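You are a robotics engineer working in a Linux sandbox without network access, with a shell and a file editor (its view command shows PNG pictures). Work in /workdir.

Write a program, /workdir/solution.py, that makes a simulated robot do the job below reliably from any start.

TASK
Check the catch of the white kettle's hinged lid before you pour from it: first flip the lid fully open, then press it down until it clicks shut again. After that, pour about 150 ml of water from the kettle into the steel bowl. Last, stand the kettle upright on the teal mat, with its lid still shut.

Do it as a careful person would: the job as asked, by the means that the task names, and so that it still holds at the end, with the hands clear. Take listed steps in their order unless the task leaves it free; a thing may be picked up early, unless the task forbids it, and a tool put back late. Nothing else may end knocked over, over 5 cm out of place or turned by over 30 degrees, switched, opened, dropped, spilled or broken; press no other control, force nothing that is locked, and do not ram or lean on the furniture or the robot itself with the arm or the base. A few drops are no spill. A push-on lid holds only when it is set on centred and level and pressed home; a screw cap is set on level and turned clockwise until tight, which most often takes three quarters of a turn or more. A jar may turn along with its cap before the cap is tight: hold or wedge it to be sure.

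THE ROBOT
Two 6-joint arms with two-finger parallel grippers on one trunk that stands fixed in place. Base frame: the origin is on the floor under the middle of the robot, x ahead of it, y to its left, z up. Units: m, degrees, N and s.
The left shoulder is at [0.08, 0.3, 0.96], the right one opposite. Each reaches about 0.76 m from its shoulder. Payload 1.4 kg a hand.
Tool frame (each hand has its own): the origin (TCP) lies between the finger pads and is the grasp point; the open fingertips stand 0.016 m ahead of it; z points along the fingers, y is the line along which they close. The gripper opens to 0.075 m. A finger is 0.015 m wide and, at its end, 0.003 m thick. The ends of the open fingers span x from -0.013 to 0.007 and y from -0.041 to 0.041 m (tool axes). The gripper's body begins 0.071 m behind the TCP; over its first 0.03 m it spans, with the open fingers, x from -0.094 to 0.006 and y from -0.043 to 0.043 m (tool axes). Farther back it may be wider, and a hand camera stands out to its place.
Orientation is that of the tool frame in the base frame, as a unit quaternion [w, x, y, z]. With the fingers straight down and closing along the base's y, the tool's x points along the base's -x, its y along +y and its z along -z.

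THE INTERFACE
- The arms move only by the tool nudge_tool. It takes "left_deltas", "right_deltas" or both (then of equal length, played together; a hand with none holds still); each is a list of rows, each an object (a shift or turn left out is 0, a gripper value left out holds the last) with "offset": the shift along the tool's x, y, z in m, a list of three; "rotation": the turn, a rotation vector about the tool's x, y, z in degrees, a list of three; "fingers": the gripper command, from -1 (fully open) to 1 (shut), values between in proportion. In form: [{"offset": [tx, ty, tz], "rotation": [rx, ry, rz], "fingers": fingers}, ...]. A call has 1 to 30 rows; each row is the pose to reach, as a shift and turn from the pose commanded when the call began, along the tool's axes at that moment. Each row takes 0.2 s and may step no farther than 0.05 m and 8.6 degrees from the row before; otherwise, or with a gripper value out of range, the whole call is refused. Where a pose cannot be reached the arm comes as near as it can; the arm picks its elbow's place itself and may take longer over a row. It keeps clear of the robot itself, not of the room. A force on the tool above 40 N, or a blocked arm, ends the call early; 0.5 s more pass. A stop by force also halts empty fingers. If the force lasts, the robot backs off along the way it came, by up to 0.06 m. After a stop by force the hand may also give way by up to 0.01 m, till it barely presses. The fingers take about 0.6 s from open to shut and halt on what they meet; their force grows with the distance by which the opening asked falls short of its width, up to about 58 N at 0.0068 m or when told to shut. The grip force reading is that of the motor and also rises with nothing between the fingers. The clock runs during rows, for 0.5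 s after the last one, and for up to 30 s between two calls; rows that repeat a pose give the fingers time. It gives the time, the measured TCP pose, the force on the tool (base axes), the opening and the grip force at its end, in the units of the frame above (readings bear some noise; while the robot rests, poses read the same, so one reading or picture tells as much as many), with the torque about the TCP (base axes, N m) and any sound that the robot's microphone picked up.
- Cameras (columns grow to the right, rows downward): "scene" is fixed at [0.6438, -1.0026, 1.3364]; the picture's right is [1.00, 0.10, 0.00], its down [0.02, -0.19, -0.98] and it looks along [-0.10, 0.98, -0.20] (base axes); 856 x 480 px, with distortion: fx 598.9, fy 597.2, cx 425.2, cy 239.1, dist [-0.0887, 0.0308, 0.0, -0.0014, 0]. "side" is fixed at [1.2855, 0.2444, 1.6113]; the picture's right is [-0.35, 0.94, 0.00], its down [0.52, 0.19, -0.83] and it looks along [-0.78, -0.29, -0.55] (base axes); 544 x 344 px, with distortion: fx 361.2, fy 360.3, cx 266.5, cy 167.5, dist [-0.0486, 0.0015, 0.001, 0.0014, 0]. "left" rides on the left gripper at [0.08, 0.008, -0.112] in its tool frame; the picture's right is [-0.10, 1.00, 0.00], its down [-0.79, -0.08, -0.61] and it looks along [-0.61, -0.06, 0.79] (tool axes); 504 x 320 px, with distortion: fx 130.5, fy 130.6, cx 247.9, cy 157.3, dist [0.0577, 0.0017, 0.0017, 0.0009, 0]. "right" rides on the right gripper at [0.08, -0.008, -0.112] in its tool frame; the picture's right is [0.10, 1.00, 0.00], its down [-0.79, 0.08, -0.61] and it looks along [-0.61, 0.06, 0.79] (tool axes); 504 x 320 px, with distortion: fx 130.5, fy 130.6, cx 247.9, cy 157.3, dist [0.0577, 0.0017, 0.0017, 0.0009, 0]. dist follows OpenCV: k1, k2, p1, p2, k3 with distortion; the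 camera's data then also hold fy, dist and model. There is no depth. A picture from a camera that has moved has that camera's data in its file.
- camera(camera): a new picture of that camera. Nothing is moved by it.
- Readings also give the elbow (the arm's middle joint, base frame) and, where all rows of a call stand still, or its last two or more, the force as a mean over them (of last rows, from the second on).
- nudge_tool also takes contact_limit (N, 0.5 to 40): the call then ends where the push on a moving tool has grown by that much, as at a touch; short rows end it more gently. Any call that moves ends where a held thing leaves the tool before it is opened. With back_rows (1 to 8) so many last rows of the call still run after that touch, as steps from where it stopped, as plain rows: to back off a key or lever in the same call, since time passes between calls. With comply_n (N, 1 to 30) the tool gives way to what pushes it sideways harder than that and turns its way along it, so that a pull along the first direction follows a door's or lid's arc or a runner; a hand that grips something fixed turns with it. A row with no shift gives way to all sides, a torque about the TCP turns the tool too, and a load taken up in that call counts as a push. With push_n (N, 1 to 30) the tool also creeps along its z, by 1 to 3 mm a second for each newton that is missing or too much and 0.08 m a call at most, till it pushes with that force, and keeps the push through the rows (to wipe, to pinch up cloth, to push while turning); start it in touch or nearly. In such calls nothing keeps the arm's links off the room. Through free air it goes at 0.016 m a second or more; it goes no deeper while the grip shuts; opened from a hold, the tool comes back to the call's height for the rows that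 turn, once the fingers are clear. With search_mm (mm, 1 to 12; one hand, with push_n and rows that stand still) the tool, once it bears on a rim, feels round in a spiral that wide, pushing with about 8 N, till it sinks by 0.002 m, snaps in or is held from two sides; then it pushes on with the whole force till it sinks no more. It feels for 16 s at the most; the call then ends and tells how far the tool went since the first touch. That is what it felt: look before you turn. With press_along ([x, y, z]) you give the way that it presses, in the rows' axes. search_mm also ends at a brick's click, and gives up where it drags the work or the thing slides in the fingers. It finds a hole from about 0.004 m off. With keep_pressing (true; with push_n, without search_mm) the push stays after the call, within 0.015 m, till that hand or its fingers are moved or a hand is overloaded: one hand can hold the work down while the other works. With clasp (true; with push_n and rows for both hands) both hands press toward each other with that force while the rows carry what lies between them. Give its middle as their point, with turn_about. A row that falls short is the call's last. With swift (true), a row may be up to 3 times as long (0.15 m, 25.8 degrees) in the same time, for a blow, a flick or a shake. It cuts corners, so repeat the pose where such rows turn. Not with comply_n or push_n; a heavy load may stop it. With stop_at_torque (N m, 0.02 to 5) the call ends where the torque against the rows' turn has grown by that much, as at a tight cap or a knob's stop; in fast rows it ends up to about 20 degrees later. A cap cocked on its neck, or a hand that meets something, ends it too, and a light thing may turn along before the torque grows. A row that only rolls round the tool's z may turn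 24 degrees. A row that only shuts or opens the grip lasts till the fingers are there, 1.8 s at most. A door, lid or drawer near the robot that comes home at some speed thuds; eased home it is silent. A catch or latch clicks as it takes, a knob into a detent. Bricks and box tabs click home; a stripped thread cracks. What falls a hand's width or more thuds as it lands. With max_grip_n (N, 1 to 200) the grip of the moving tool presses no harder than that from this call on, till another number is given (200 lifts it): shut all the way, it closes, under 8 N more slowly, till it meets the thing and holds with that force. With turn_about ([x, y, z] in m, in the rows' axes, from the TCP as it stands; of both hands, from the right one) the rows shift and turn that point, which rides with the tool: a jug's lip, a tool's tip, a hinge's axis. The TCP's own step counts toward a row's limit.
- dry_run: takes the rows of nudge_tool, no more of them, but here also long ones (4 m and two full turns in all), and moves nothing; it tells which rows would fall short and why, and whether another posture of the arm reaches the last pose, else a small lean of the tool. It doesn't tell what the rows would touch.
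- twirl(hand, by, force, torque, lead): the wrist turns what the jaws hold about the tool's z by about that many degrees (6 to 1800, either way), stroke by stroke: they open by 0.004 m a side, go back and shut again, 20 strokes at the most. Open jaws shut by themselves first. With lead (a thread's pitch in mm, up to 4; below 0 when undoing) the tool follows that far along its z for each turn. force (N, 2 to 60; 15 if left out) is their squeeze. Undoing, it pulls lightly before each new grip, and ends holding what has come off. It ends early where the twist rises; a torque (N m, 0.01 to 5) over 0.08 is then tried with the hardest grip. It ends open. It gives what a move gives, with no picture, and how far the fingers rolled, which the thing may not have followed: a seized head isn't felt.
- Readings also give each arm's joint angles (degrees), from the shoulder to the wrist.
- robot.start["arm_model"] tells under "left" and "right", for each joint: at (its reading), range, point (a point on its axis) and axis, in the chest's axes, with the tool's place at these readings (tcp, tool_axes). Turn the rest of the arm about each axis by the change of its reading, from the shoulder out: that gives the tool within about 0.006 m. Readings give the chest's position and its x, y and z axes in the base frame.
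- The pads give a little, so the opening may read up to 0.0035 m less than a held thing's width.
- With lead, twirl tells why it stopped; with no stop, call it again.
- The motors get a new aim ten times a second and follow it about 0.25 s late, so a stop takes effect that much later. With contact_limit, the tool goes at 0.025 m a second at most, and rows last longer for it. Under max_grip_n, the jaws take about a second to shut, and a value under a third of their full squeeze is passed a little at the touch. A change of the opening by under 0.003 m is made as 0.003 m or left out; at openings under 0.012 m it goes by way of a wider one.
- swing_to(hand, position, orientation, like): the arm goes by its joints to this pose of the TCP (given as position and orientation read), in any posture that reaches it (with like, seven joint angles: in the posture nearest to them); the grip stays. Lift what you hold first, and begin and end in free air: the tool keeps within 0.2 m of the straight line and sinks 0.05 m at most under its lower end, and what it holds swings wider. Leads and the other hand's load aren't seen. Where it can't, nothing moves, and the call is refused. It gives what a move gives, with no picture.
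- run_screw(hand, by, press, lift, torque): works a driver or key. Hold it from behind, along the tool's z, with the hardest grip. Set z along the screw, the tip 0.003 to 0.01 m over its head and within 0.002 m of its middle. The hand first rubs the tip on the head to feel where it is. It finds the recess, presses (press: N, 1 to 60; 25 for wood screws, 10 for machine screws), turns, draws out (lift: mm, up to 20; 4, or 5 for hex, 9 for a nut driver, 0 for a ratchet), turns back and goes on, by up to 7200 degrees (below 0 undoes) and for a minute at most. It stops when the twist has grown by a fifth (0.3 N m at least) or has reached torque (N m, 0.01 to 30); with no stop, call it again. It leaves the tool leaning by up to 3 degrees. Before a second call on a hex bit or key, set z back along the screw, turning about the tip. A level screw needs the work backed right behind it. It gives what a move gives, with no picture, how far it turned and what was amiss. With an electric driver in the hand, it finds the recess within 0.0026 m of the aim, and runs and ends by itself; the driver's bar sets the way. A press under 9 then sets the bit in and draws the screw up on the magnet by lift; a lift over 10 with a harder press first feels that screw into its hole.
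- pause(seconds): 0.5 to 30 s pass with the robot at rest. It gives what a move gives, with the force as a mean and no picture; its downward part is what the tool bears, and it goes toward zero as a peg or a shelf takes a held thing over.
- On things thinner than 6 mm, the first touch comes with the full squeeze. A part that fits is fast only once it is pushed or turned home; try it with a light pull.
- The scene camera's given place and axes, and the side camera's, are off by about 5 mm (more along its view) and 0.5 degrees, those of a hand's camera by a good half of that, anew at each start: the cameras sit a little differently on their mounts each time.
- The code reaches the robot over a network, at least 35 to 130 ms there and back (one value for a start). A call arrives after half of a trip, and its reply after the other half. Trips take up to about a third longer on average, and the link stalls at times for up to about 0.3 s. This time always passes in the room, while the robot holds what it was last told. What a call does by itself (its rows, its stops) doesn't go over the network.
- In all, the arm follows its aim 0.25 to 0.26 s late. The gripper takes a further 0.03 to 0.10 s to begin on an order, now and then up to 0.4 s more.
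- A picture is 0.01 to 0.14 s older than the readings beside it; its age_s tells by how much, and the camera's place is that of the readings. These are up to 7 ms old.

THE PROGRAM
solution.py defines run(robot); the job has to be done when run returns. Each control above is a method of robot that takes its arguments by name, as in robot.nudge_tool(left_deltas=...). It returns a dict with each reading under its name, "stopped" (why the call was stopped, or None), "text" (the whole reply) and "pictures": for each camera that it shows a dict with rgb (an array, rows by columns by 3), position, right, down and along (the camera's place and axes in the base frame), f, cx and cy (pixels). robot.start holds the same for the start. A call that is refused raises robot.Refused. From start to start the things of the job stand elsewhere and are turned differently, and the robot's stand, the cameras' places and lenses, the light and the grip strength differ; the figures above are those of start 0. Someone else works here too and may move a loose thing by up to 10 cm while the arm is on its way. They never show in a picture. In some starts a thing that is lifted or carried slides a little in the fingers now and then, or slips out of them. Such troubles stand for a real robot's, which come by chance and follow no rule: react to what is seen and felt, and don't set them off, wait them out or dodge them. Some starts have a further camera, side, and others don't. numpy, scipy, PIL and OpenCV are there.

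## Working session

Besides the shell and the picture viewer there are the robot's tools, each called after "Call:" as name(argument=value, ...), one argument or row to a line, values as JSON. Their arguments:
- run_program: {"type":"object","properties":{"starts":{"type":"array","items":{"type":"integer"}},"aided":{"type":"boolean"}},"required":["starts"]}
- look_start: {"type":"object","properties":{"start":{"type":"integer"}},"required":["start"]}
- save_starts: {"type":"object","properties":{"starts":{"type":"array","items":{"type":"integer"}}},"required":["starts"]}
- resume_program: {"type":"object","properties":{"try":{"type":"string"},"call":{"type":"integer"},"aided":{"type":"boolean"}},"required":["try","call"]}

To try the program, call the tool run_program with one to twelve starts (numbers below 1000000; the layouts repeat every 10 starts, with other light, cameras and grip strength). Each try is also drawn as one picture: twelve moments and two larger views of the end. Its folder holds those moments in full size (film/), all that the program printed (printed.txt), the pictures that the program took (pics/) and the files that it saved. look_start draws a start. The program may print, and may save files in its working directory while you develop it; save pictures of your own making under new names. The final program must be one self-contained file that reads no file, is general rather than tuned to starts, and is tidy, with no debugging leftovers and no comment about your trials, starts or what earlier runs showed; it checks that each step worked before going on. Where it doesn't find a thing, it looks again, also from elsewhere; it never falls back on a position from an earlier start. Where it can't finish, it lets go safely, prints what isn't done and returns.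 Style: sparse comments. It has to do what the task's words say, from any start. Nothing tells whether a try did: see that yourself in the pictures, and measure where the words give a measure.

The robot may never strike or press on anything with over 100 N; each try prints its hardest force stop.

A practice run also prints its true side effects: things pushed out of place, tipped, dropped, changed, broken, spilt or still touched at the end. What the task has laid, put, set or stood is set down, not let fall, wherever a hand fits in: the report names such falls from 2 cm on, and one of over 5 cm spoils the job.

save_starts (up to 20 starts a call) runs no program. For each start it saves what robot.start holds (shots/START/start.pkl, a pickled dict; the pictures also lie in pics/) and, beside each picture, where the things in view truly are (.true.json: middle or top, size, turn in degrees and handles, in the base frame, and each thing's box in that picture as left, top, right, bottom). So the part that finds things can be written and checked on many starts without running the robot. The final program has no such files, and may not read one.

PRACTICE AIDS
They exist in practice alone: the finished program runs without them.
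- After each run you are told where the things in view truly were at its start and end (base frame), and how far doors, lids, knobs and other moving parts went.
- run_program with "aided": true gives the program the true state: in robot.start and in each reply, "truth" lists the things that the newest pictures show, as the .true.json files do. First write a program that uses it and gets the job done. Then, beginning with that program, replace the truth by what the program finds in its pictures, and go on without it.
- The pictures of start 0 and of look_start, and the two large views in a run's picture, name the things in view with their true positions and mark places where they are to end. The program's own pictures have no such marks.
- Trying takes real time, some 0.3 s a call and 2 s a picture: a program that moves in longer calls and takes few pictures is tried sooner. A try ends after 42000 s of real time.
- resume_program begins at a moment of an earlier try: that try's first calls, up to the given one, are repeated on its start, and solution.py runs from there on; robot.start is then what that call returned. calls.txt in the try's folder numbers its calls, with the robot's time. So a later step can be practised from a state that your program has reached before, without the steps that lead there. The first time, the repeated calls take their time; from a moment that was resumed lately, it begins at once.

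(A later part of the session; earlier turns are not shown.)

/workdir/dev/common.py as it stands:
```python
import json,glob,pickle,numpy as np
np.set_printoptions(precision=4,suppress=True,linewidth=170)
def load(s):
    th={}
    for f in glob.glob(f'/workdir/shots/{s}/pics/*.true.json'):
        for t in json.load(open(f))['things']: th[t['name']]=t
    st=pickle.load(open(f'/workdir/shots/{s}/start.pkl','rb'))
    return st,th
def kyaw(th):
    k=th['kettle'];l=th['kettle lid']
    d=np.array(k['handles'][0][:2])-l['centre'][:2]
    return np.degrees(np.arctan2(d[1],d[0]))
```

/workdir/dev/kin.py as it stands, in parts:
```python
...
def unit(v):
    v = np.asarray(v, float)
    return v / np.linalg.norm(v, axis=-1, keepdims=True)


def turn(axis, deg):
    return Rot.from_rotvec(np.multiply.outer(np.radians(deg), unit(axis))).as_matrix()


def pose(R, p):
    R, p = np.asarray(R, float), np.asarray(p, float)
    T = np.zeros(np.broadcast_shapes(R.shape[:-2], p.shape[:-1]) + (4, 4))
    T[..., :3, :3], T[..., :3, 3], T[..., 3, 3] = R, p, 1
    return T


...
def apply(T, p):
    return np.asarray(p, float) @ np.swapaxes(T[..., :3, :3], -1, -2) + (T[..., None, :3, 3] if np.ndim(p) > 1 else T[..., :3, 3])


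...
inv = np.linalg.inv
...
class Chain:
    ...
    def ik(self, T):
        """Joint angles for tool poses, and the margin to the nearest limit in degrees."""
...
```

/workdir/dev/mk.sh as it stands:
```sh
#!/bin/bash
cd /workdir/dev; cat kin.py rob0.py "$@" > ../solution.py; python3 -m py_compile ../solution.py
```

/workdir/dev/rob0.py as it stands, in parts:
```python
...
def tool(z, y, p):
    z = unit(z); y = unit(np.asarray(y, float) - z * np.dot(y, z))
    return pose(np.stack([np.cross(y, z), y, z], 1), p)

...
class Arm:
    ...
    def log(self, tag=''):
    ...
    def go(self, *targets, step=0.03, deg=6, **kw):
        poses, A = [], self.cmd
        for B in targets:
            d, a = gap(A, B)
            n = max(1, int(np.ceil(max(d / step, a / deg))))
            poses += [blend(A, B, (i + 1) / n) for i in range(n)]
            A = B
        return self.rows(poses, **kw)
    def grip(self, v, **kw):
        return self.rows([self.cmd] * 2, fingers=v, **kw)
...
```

```bash
cd /workdir/runs/002_start2; ls . pics film; cat calls.txt | cut -c1-200; head -c 3500 printed.txt; cat pics/*left.json | head -c 600
```

```text
.:
calls.txt
film
film.png
pics
printed.txt
solution.py

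film:
00_0s.png
01_0s.png
02_5s.png
03_5s.png
04_5s.png
05_7s.png
06_7s.png
07_9s.png
08_9s.png
09_9s.png
10_11s.png
11_11s.png

pics:
000_left.json
000_left.png
000_right.json
000_right.png
000_scene.json
000_scene.png
000_side.json
000_side.png
003_left.json
003_left.png
008_left.json
008_left.png
009_scene.json
009_scene.png
011_left.json
011_left.png
012_scene.json
012_scene.png
1 2.2 s nudge_tool
2 4.5 s nudge_tool
3 4.5 s camera
4 4.6 s dry_run
5 5.4 s swing_to
6 6.5 s nudge_tool
7 6.6 s camera
8 6.6 s camera
9 9.2 s nudge_tool
10 9.2 s camera
11 9.3 s camera
12 10.9 s pause
dict_keys(['stopped', 'text', 'time_s', 'left_position', 'left_orientation', 'left_wrist_force', 'left_moment', 'left_finger_gap', 'left_grip_force', 'left_joint angles', 'left_elbow', 'right_position', 'right_orientation', 'right_wrist_force', 'right_moment', 'right_finger_gap', 'right_grip_force', 'right_joint angles', 'right_elbow', 'chest position', 'chest axes', 'truth', 'pictures', 'arm_model'])
[{'name': 'kettle lid', 'centre': [0.484, 0.241, 1.099], 'handles': [[0.5, 0.243, 1.122]], 'moves': 'turns', 'axis': [0.05, -1.0, 0.0], 'pivot': [0.426, 0.239, 1.099], 'now': -0.0, 'shut_open': [0.0, 82.0]}, {'name': 'kettle', 'centre': [0.456, 0.24, 0.998], 'size': [0.219, 0.156, 0.196], 'yaw': -177.0, 'tilt': 0, 'foot_top_z': [0.9, 1.096], 'handles': [[0.362, 0.236, 1.013]]}, {'name': 'steel mixing bowl', 'centre': [0.546, -0.155, 0.962], 'size': [0.26, 0.256, 0.125], 'yaw': -142.0, 'tilt': 0, 'foot_top_z': [0.9, 1.025]}, {'name': 'silicone mat', 'centre': [0.713, 0.143, 0.903], 'size': [0.185, 0.185, 0.006], 'yaw': 102.0, 'tilt': 0, 'foot_top_z': [0.9, 0.906]}, {'name': 'silicone spatula', 'centre': [0.468, -0.481, 0.906], 'size': [0.241, 0.025, 0.012], 'yaw': -90.0, 'tilt': 0, 'foot_top_z': [0.899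, 0.913]}, {'name': 'cream jar lid', 'centre': [0.665, -0.5, 0.949], 'size': [0.068, 0.067, 0.013], 'yaw': -80.0, 'tilt': 0, 'foot_top_z': [0.942, 0.955]}, {'name': 'cream jar', 'centre': [0.665, -0.5, 0.926], 'size': [0.072, 0.072, 0.052], 'yaw': -80.0, 'tilt': 0, 'foot_top_z': [0.9, 0.952]}, {'name': 'cream jar lid', 'centre': [0.645, -0.625, 0.949], 'size': [0.068, 0.067, 0.013], 'yaw': -60.0, 'tilt': 0, 'foot_top_z': [0.942, 0.955]}]
start      t=0.0 l p=[0.2095 0.5157 1.0312] dp=[0. 0. 0.] dr=[0. 0. 0.] F=[0.2, 0.3, -0.7] M=[0.01, -0.01, 0.0] gap=0.075 gf=0.1 stop=None
      lid -0.0 [0.484, 0.241, 1.099] [[0.5, 0.243, 1.122]]
      kettle {'centre': [0.456, 0.24, 0.998], 'yaw': -177.0, 'tilt': 0, 'foot_top_z': [0.9, 1.096], 'handles': [[0.362, 0.236, 1.013]]}
up         t=2.2 l p=[0.2687 0.4487 1.1501] dp=[-1.3 -1.3  0.1] dr=[ 0.1  0.5 -0.3] F=[0.4, 3.0, 4.3] M=[-0.01, 0.07, -0.02] gap=0.075 gf=0.1 stop=None
      >> ["left joints allow a turn about the tool's z of: [80.0, -170.0]"]
      lid -0.0 [0.484, 0.241, 1.099] [[0.5, 0.243, 1.122]]
      kettle {'centre': [0.456, 0.24, 0.998], 'yaw': -177.0, 'tilt': 0, 'foot_top_z': [0.9, 1.096], 'handles': [[0.362, 0.236, 1.013]]}
dict_keys(['stopped', 'text', 'time_s', 'left_position', 'left_orientation', 'left_wrist_force', 'left_moment', 'left_finger_gap', 'left_grip_force', 'left_joint angles', 'left_elbow', 'right_position', 'right_orientation', 'right_wrist_force', 'right_moment', 'right_finger_gap', 'right_grip_force', 'right_joint angles', 'right_elbow', "left joints allow a turn about the tool's z of", 'chest position', 'chest axes', 'truth', 'pictures']) dict_keys([])
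time_s: 2.2
left_position: [0.2687, 0.4487, 1.1501]
left_orientation: [0.379, 0.003, 0.926, 0.0]
left_wrist_force: [0.4, 3.0, 4.3]
left_moment: [-0.01, 0.07, -0.02]
left_finger_gap: 0.075
left_grip_force: 0.1
left_joint angles: [-50.3, -15.5, 0.0, 83.3, 80.1, 57.3, -41.0]
left_elbow: [0.028, 0.2608, 1.2141]
right_position: [0.2365, -0.4629, 1.0349]
right_orientation: [-0.001, 0.004, 1.0, -0.004]
right_wrist_force: [0.5, -0.1, -0.1]
right_moment: [-0.02, 0.03, 0.0]
right_finger_gap: 0.075
right_grip_force: 0.0
right_joint angles: [-36.2, 1.3, 0.0, 90.7, 87.7, 90.5, -35.9]
right_elbow: [0.081, -0.3149, 1.2239]
left joints {"position": [0.1284, 0.5235, 1.1417], "right": [0.0975, 0.9952, 0.0039], "down": [0.7824, -0.079, 0.6177], "along": [0.6152, -0.0572, -0.7864], "f": 130.5, "cx": 247.9, "cy": 157.3, "fy": 130.6, "dist": [0.0577, 0.0017, 0.0017, 0.0009, 0], "model": "radial", "age_s": 0.017}{"position": [0.2664, 0.2419, 1.2186], "right": [0.0291, 0.9973, 0.0681], "down": [0.1201, -0.0712, 0.9902], "along": [0.9924, -0.0206, -0.1218], "f": 130.5, "cx": 247.9, "cy": 157.3, "fy": 130.6, "dist": [0.0577, 0.0017, 0.0017, 0.0009, 0], "model": "radial", "age_s": 0.017}{"position": [0.325, 0.2412, 1.1868], "right": [0
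```

View /workdir/runs/002_start2/film.png

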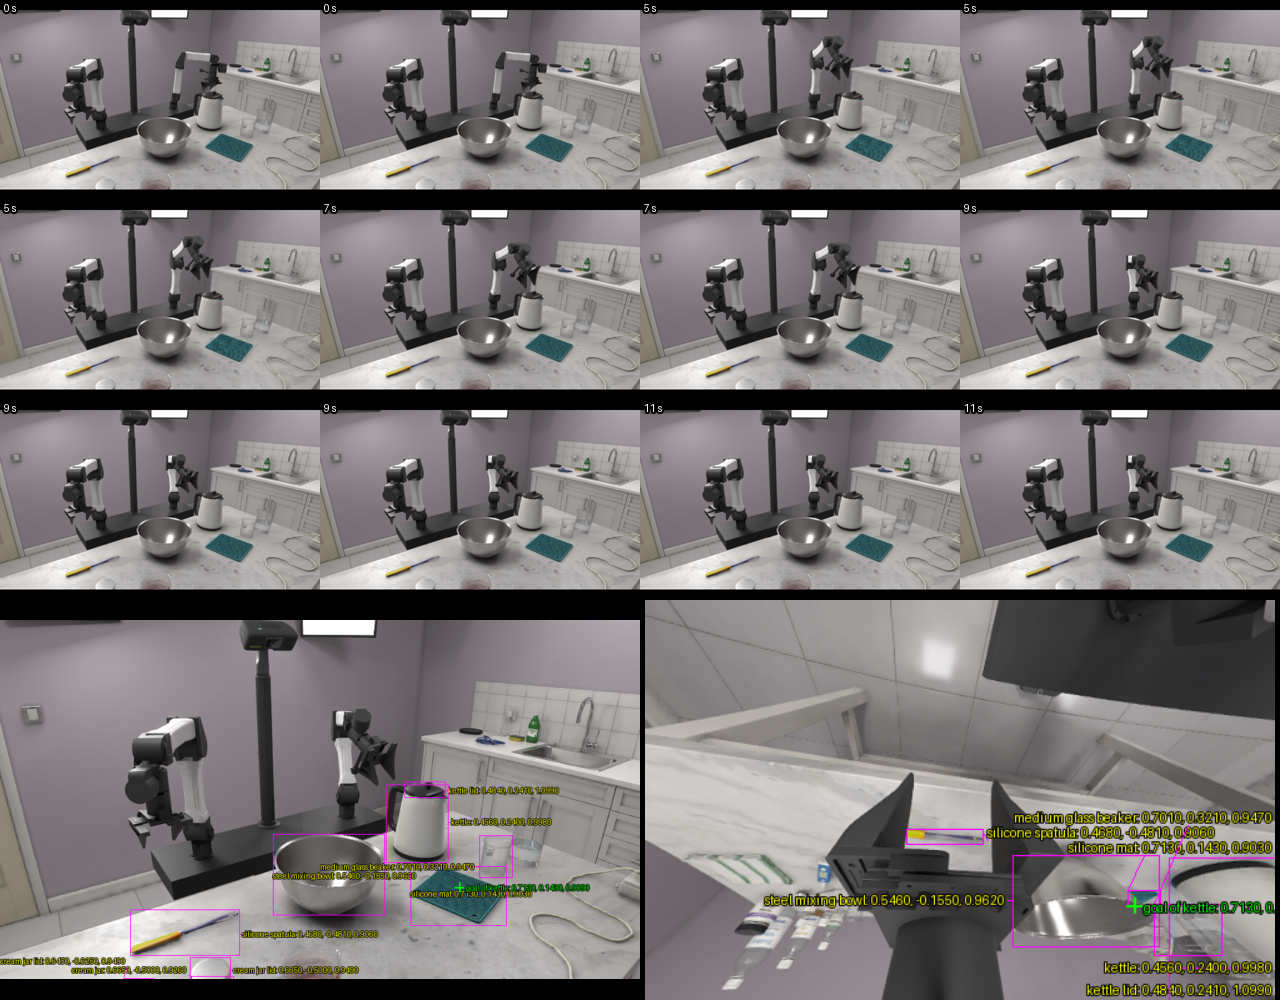

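```bash
cd /workdir/dev; cat > mont.py <<'EOF'
#!/usr/bin/env python3
# mont.py out cols scale files[:x0,y0,x1,y1]...
import sys,cv2,numpy as np,os
def mont(ims,cols,out):
    h=max(i.shape[0] for i in ims);w=max(i.shape[1] for i in ims)
    ims=[cv2.copyMakeBorder(i,0,h-i.shape[0],0,w-i.shape[1],0) for i in ims]
    while len(ims)%cols: ims.append(np.zeros_like(ims[0]))
    cv2.imwrite(out,np.vstack([np.hstack(ims[i:i+cols]) for i in range(0,len(ims),cols)]))
if __name__=='__main__':
    out,cols,width=sys.argv[1],int(sys.argv[2]),int(sys.argv[3])
    ims=[]
    for f in sys.argv[4:]:
        f,*c=f.split(':');im=cv2.imread(f)
        if c:
            x0,y0,x1,y1=map(int,c[0].split(','));im=im[y0:y1,x0:x1]
        s=width/im.shape[1];im=cv2.resize(im,None,fx=s,fy=s,interpolation=cv2.INTER_CUBIC if s>1 else cv2.INTER_AREA)
        cv2.putText(im,os.path.basename(f)[:-4],(3,14),0,0.45,(0,255,255),1);ims.append(im)
    mont(ims,cols,out)
EOF
chmod +x mont.py; cd ../runs/002_start2/pics; ../../../dev/mont.py /workdir/tmp/a.png 2 756 003_left.png 008_left.png 011_left.png 012_scene.png:430,130,682,290
```

```text
(no output)
```

View /workdir/tmp/a.png

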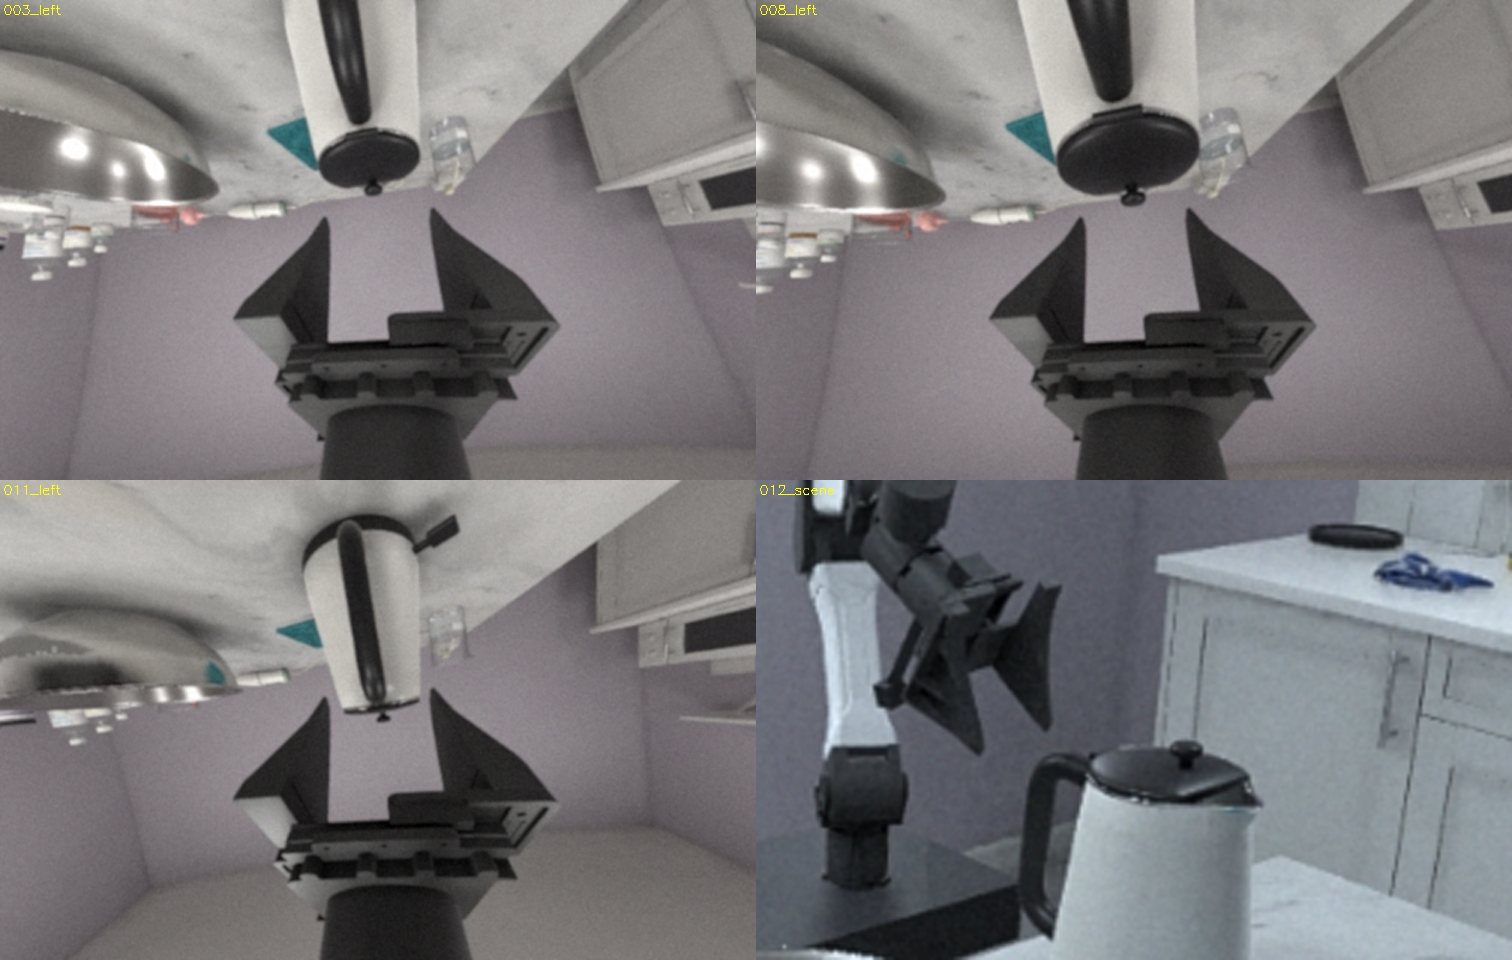

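```bash
cd /workdir/dev; cat > e2.py <<'EOF'
def run(robot):
    R = Arm(robot, 'right')
    R.go(tool([0.6,-0.3,-0.7], [0.3,1,0], [0.33,-0.55,1.15])); R.log('up')
    out=[]
    for z,y,p in [([1,0,0],[0,1,0],[0.55,-0.62,1.23]),([1,0,0],[0,0,1],[0.58,-0.62,1.23]),([1,0,0],[0,0,-1],[0.58,-0.62,1.23]),([0.3,-1,0],[1,0,0],[0.55,-0.68,1.23])]:
        T=tool(z,y,p); print(R.chain.ik(T))
        if R.chain.ik(T)[1]<0: continue
        R.go(T); R.grip(-1); R.log()
        a=robot.camera(camera='scene')['pictures']['scene']; b=robot.camera(camera='right')['pictures']['right']
        out.append((R.now,a,b))
        R.grip(1); R.log()
        a=robot.camera(camera='scene')['pictures']['scene']; b=robot.camera(camera='right')['pictures']['right']
        out.append((R.now,a,b))
    pickle.dump(out,open('shots.pkl','wb'))
EOF
./mk.sh e2.py
```

```text
(no output)
```

Call:
run_program(
  starts=[0],
  aided=true,
)

```text
start 0: the program ran to its end; ended at 34 s after 29 calls; force stops 0; side effects: none; picture: runs/003_start0/film.png
truly, at the start (base frame, m): kettle lid middle [0.467, 0.134, 1.099], turned to -0.0 degrees (shut 0.0, open 82.0); kettle middle [0.495, 0.133, 0.998], turned -3.0 degrees; steel mixing bowl middle [0.498, -0.248, 0.962], turned 97.0 degrees; silicone mat middle [0.749, 0.045, 0.903], turned 90.0 degrees; silicone spatula middle [0.468, -0.531, 0.906], turned -90.0 degrees; kettle switch middle [0.515, 0.035, 0.922], turned to -0.0 degrees (shut 0.0, open 14.0); medium glass beaker middle [0.701, 0.24, 0.947], turned -102.0 degrees; rinsing beaker middle [0.724, 0.367, 0.963], turned -82.0 degrees; cream jar lid middle [0.665, -0.55, 0.949], turned -80.0 degrees
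truly, at the end (base frame, m): kettle lid middle [0.467, 0.134, 1.099], turned to -0.0 degrees (shut 0.0, open 82.0); kettle middle [0.495, 0.133, 0.998], turned -3.0 degrees; steel mixing bowl middle [0.498, -0.248, 0.962], turned 97.0 degrees; silicone mat middle [0.749, 0.045, 0.903], turned 90.0 degrees; cream jar lid middle [0.645, -0.675, 0.949], turned -60.0 degrees; cream jar middle [0.645, -0.675, 0.926], turned -60.0 degrees; cream jar lid middle [0.665, -0.55, 0.949], turned -80.0 degrees; cream jar lid middle [0.74, -0.645, 0.949], turned -20.0 degrees; kettle switch middle [0.515, 0.035, 0.922], turned to -0.0 degrees (shut 0.0, open 14.0); cream jar middle [0.665, -0.55, 0.926], turned -80.0 degrees; silicone spatula middle [0.468, -0.531, 0.906], turned -90.0 degrees; cream jar middle [0.74, -0.645, 0.926], turned -20.0 degrees; acidity meter middle [0.697, -0.824, 0.91], turned -18.0 degrees; medium glass beaker middle [0.701, 0.24, 0.947], turned -102.0 degrees; rinsing beaker middle [0.724, 0.367, 0.963], turned -82.0 degrees; small glass beaker middle [0.846, -0.747, 0.936], turned -110.0 degrees
truly, parts that move: kettle lid turns from 0 (shut) to 82 (open) degrees: -0 at the start, -0 to -0 on the way, -0 at the end; kettle switch turns from 0 (shut) to 14 (open) degrees: -0 at the start, -0 to -0 on the way, -0 at the end; meter power button slides from 0 (shut) to 2 (open) mm: -0 at the start, -0 to -0 on the way, -0 at the end
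, 0.135, 1.122]]
      kettle {'centre': [0.495, 0.133, 0.998], 'yaw': -3.0, 'tilt': 0, 'foot_top_z': [0.9, 1.096], 'handles': [[0.589, 0.128, 1.013]]}
           t=15.2 r p=[ 0.5781 -0.6178  1.2356] dp=[-1.9  2.2  5.6] dr=[-0.4 -0.5  0.2] F=[-0.4, -0.1, 0.4] M=[0.0, 0.01, -0.01] gap=0.0 gf=38.5 stop=None
      >> ["right joints allow a turn about the tool's z of: [20.0, -200.0]"]
      lid -0.0 [0.467, 0.134, 1.099] [[0.451, 0.135, 1.122]]
      kettle {'centre': [0.495, 0.133, 0.998], 'yaw': -3.0, 'tilt': 0, 'foot_top_z': [0.9, 1.096], 'handles': [[0.589, 0.128, 1.013]]}
(array([-37.9829,  23.1659,  74.4095,  -7.5754,  52.0171, -89.997 ]), np.float64(28.002964206044055))
           t=23.8 r p=[ 0.5814 -0.6231  1.2237] dp=[ 1.4 -3.1 -6.3] dr=[ 0.6  0.6 -0. ] F=[2.0, -3.0, 1.2] M=[0.0, -0.01, 0.05] gap=0.0748 gf=0.1 stop=None
      >> ["right joints allow a turn about the tool's z of: [200.0, -20.0]"]
      lid -0.0 [0.467, 0.134, 1.099] [[0.451, 0.135, 1.122]]
      kettle {'centre': [0.495, 0.133, 0.998], 'yaw': -3.0, 'tilt': 0, 'foot_top_z': [0.9, 1.096], 'handles': [[0.589, 0.128, 1.013]]}
           t=25.6 r p=[ 0.5815 -0.6229  1.2237] dp=[ 1.5 -2.9 -6.3] dr=[ 0.6  0.6 -0. ] F=[2.5, -2.0, 0.4] M=[0.03, -0.01, 0.02] gap=0.0 gf=40.8 stop=None
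      >> ["right joints allow a turn about the tool's z of: [200.0, -20.0]"]
      lid -0.0 [0.467, 0.134, 1.099] [[0.451, 0.135, 1.122]]
      kettle {'centre': [0.495, 0.133, 0.998], 'yaw': -3.0, 'tilt': 0, 'foot_top_z': [0.9, 1.096], 'handles': [[0.589, 0.128, 1.013]]}
(array([-26.5404,  42.2973,  33.3983,  14.3044, 136.7603,   0.003 ]), np.float64(4.227648905813913))
           t=31.8 r p=[ 0.5482 -0.6793  1.2344] dp=[-1.8  0.7  4.4] dr=[-0.2 -0.4  0.3] F=[1.4, -0.7, 2.4] M=[-0.02, -0.01, 0.02] gap=0.0751 gf=0.0 stop=None
      >> ["right joints allow a turn about the tool's z of: [110.0, -20.0]"]
      lid -0.0 [0.467, 0.134, 1.099] [[0.451, 0.135, 1.122]]
      kettle {'centre': [0.495, 0.133, 0.998], 'yaw': -3.0, 'tilt': 0, 'foot_top_z': [0.9, 1.096], 'handles': [[0.589, 0.128, 1.013]]}
           t=33.6 r p=[ 0.55   -0.6802  1.2294] dp=[ 0.  -0.2 -0.6] dr=[-0.1 -0.2  0.3] F=[-0.1, -0.8, 0.7] M=[0.04, -0.01, 0.02] gap=0.0 gf=41.4 stop=None
      >> ["right joints allow a turn about the tool's z of: [110.0, -20.0]"]
      lid -0.0 [0.467, 0.134, 1.099] [[0.451, 0.135, 1.122]]
      kettle {'centre': [0.495, 0.133, 0.998], 'yaw': -3.0, 'tilt': 0, 'foot_top_z': [0.9, 1.096], 'handles': [[0.589, 0.128, 1.013]]}
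```

```bash
cd /workdir/dev; cat > cam.py <<'EOF'
class View:
    """A picture with its camera: T takes camera coordinates to the base frame."""

    def __init__(self, pic):
        self.rgb = np.asarray(pic["rgb"])[..., :3]
        axes = np.array([pic["right"], pic["down"], pic["along"]], float).T
        self.T = pose(Rot.from_matrix(axes).as_matrix(), pic["position"])
        self.f = np.array([pic["f"], pic.get("fy", pic["f"])], float)
        self.c = np.array([pic["cx"], pic["cy"]], float)
        self.dist = np.array(pic.get("dist", [0] * 5), float)
        self.h, self.w = self.rgb.shape[:2]

    def pixels(self, P):
        """Pixels of points given in camera coordinates."""
        n = P[..., :2] / np.maximum(P[..., 2:], 1e-3)
        x, y = n[..., 0], n[..., 1]
        k1, k2, p1, p2, k3 = self.dist
        r2 = np.minimum(x * x + y * y, 9 if k1 > 0 else 2.5)
        k = 1 + r2 * (k1 + r2 * (k2 + r2 * k3))
        d = np.stack([x * k + 2 * p1 * x * y + p2 * (r2 + 2 * x * x), y * k + p1 * (r2 + 2 * y * y) + 2 * p2 * x * y], -1)
        return d * self.f + self.c

    def project(self, P):
        return self.pixels((np.asarray(P, float) - self.T[:3, 3]) @ self.T[:3, :3])

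    def rays(self, uv):
        uv = np.asarray(uv, float)
        n = (uv - self.c) / self.f
        for _ in range(30):
            P = np.concatenate([n, np.ones_like(n[..., :1])], -1)
            n = n + 0.6 * (uv - self.pixels(P)) / self.f
        return unit(P) @ self.T[:3, :3].T

    def on_plane(self, uv, z):
        d = self.rays(uv)
        return self.T[:3, 3] + d * ((z - self.T[2, 3]) / d[..., 2:])
EOF
cat > t_f.py <<'EOF'
from kin import *
exec(open('cam.py').read())
import pickle,cv2
from mont import mont
out=pickle.load(open('../runs/003_start0/shots.pkl','rb'))
ims=[]
for i in (0,2,4,5,6,7):
    T,a,b=out[i];v=View(a);S=2
    c=v.project(apply(T,[-0.03,0,-0.05]));x0,y0=int(c[0]-140),int(c[1]-130)
    im=cv2.copyMakeBorder(v.rgb[...,::-1],200,200,200,200,0)[y0+200:y0+460,x0+200:x0+480]
    im=cv2.resize(((im/255.)**0.6*255).astype('uint8'),None,fx=S,fy=S,interpolation=cv2.INTER_CUBIC)
    f=lambda p:tuple(((v.project(apply(T,p))-[x0,y0]+0.5)*S).astype(int))
    for k,col in enumerate([(0,0,255),(0,255,0),(255,0,0)]):
        cv2.line(im,f([0,0,0]),f(np.eye(3)[k]*0.02),col,1)
    for yy in ([0.0375,-0.0375] if i%2==0 else [0]):
        for x in np.arange(-0.1,0.021,0.02):
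            for z in np.arange(-0.08,0.021,0.02):
                if i in(0,) and yy<0 or i==5 or (i in(2,4) and x==-0.1):cv2.circle(im,f([x,yy,z]),1,(0,255,255),-1)
    ims.append(im)
mont(ims,3,'../tmp/a.png')
EOF
python3 t_f.py
```

```text
(no output)
```

View /workdir/tmp/a.png

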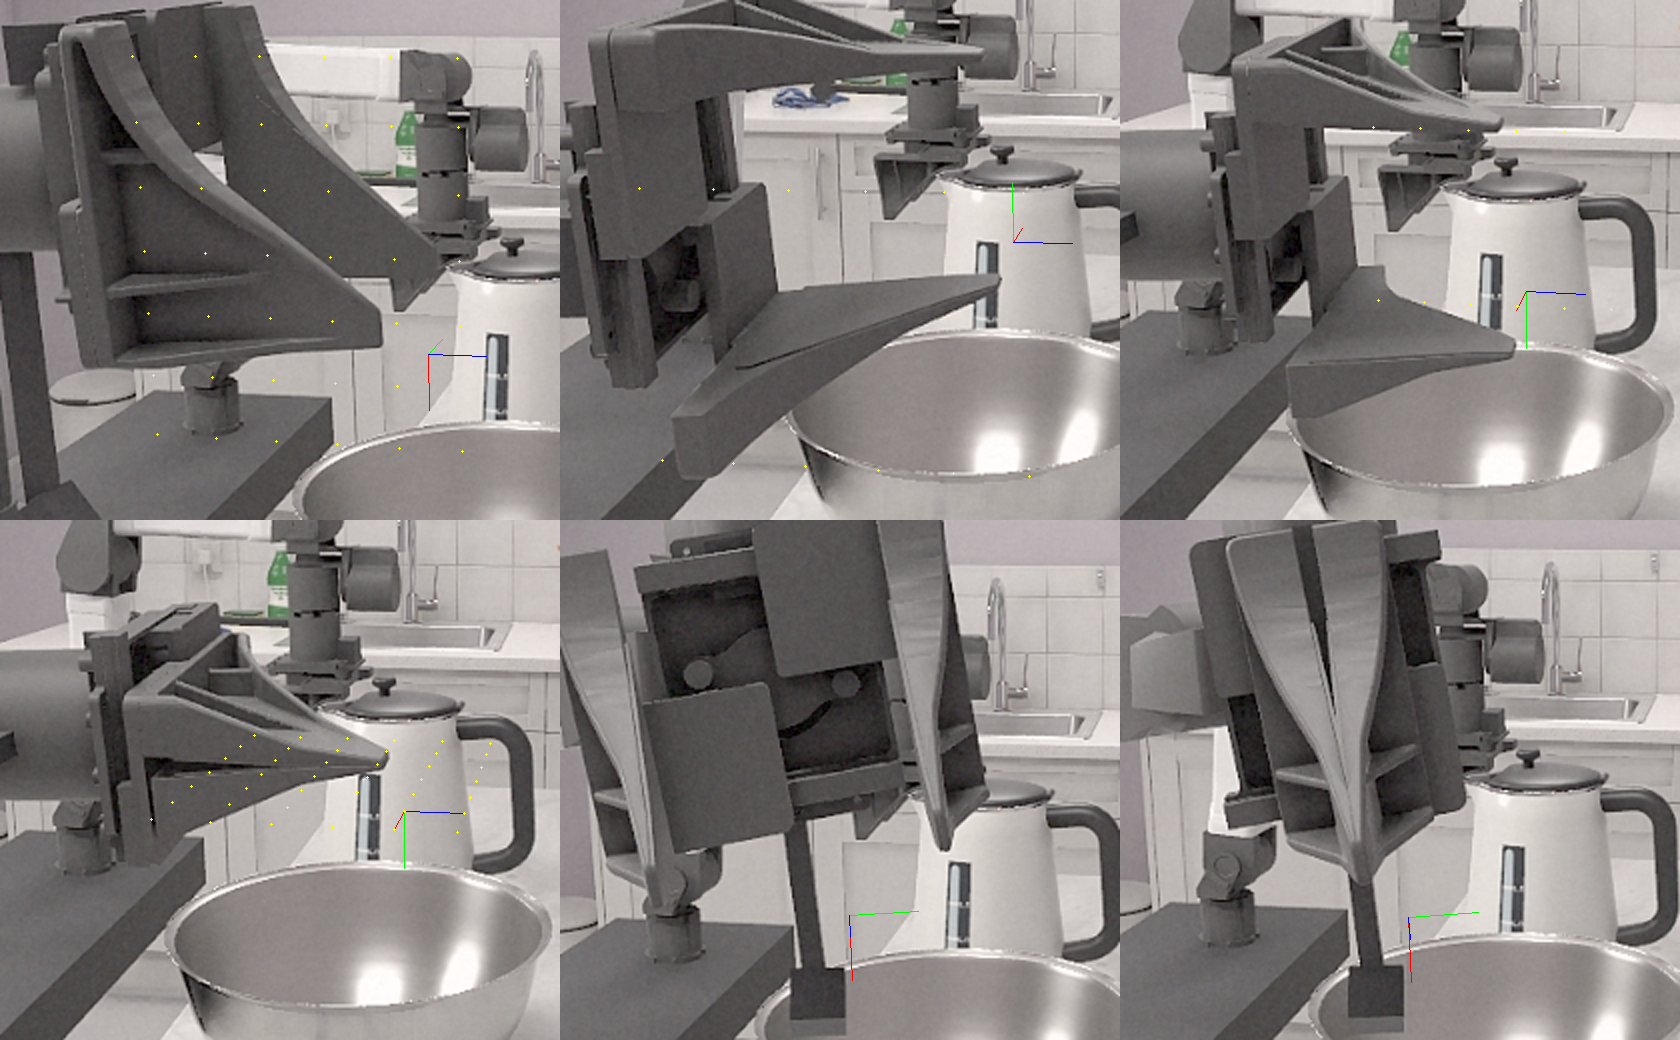

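```bash
cd /workdir/dev; cat > t_k.py <<'EOF'
from kin import *
from common import *
exec(open('cam.py').read())
import cv2
from mont import mont
ims=[]
for s in (10,14):
    st,th=load(s);K=pose(turn(Z,kyaw(th)),th['kettle lid']['centre'][:2]+[0.9])
    v=View(st['pictures']['scene']);S=3400
    xs=np.arange(-0.1,0.15,1/S);zs=np.arange(0.245,-0.015,-1/S)
    P=np.stack(np.broadcast_arrays(xs[None],0,zs[:,None]),-1)
    uv=v.project(apply(K,P.reshape(-1,3))).reshape(P.shape[:2]+(2,)).astype('float32')
    im=cv2.remap(v.rgb[...,::-1],uv[...,0],uv[...,1],cv2.INTER_CUBIC)
    im=((im/255.)**0.7*255).astype('uint8')
    for x in np.arange(-0.1,0.15,0.01):
        for z in np.arange(0,0.245,0.01):
            cv2.circle(im,(int((x+0.1)*S),int((0.245-z)*S)),2 if round(x*100)%5==0 and round(z*100)%5==0 else 1,(0,0,255) if round(x*100)%5==0 or round(z*100)%5==0 else (0,255,255),-1)
    print(apply(inv(K),v.T[:3,3]))
    ims.append(im)
mont(ims,2,'../tmp/a.png')
EOF
python3 t_k.py
```

```text
[ 0.2527 -1.1136  0.4784]
[0.1104 0.9366 0.5474]
```

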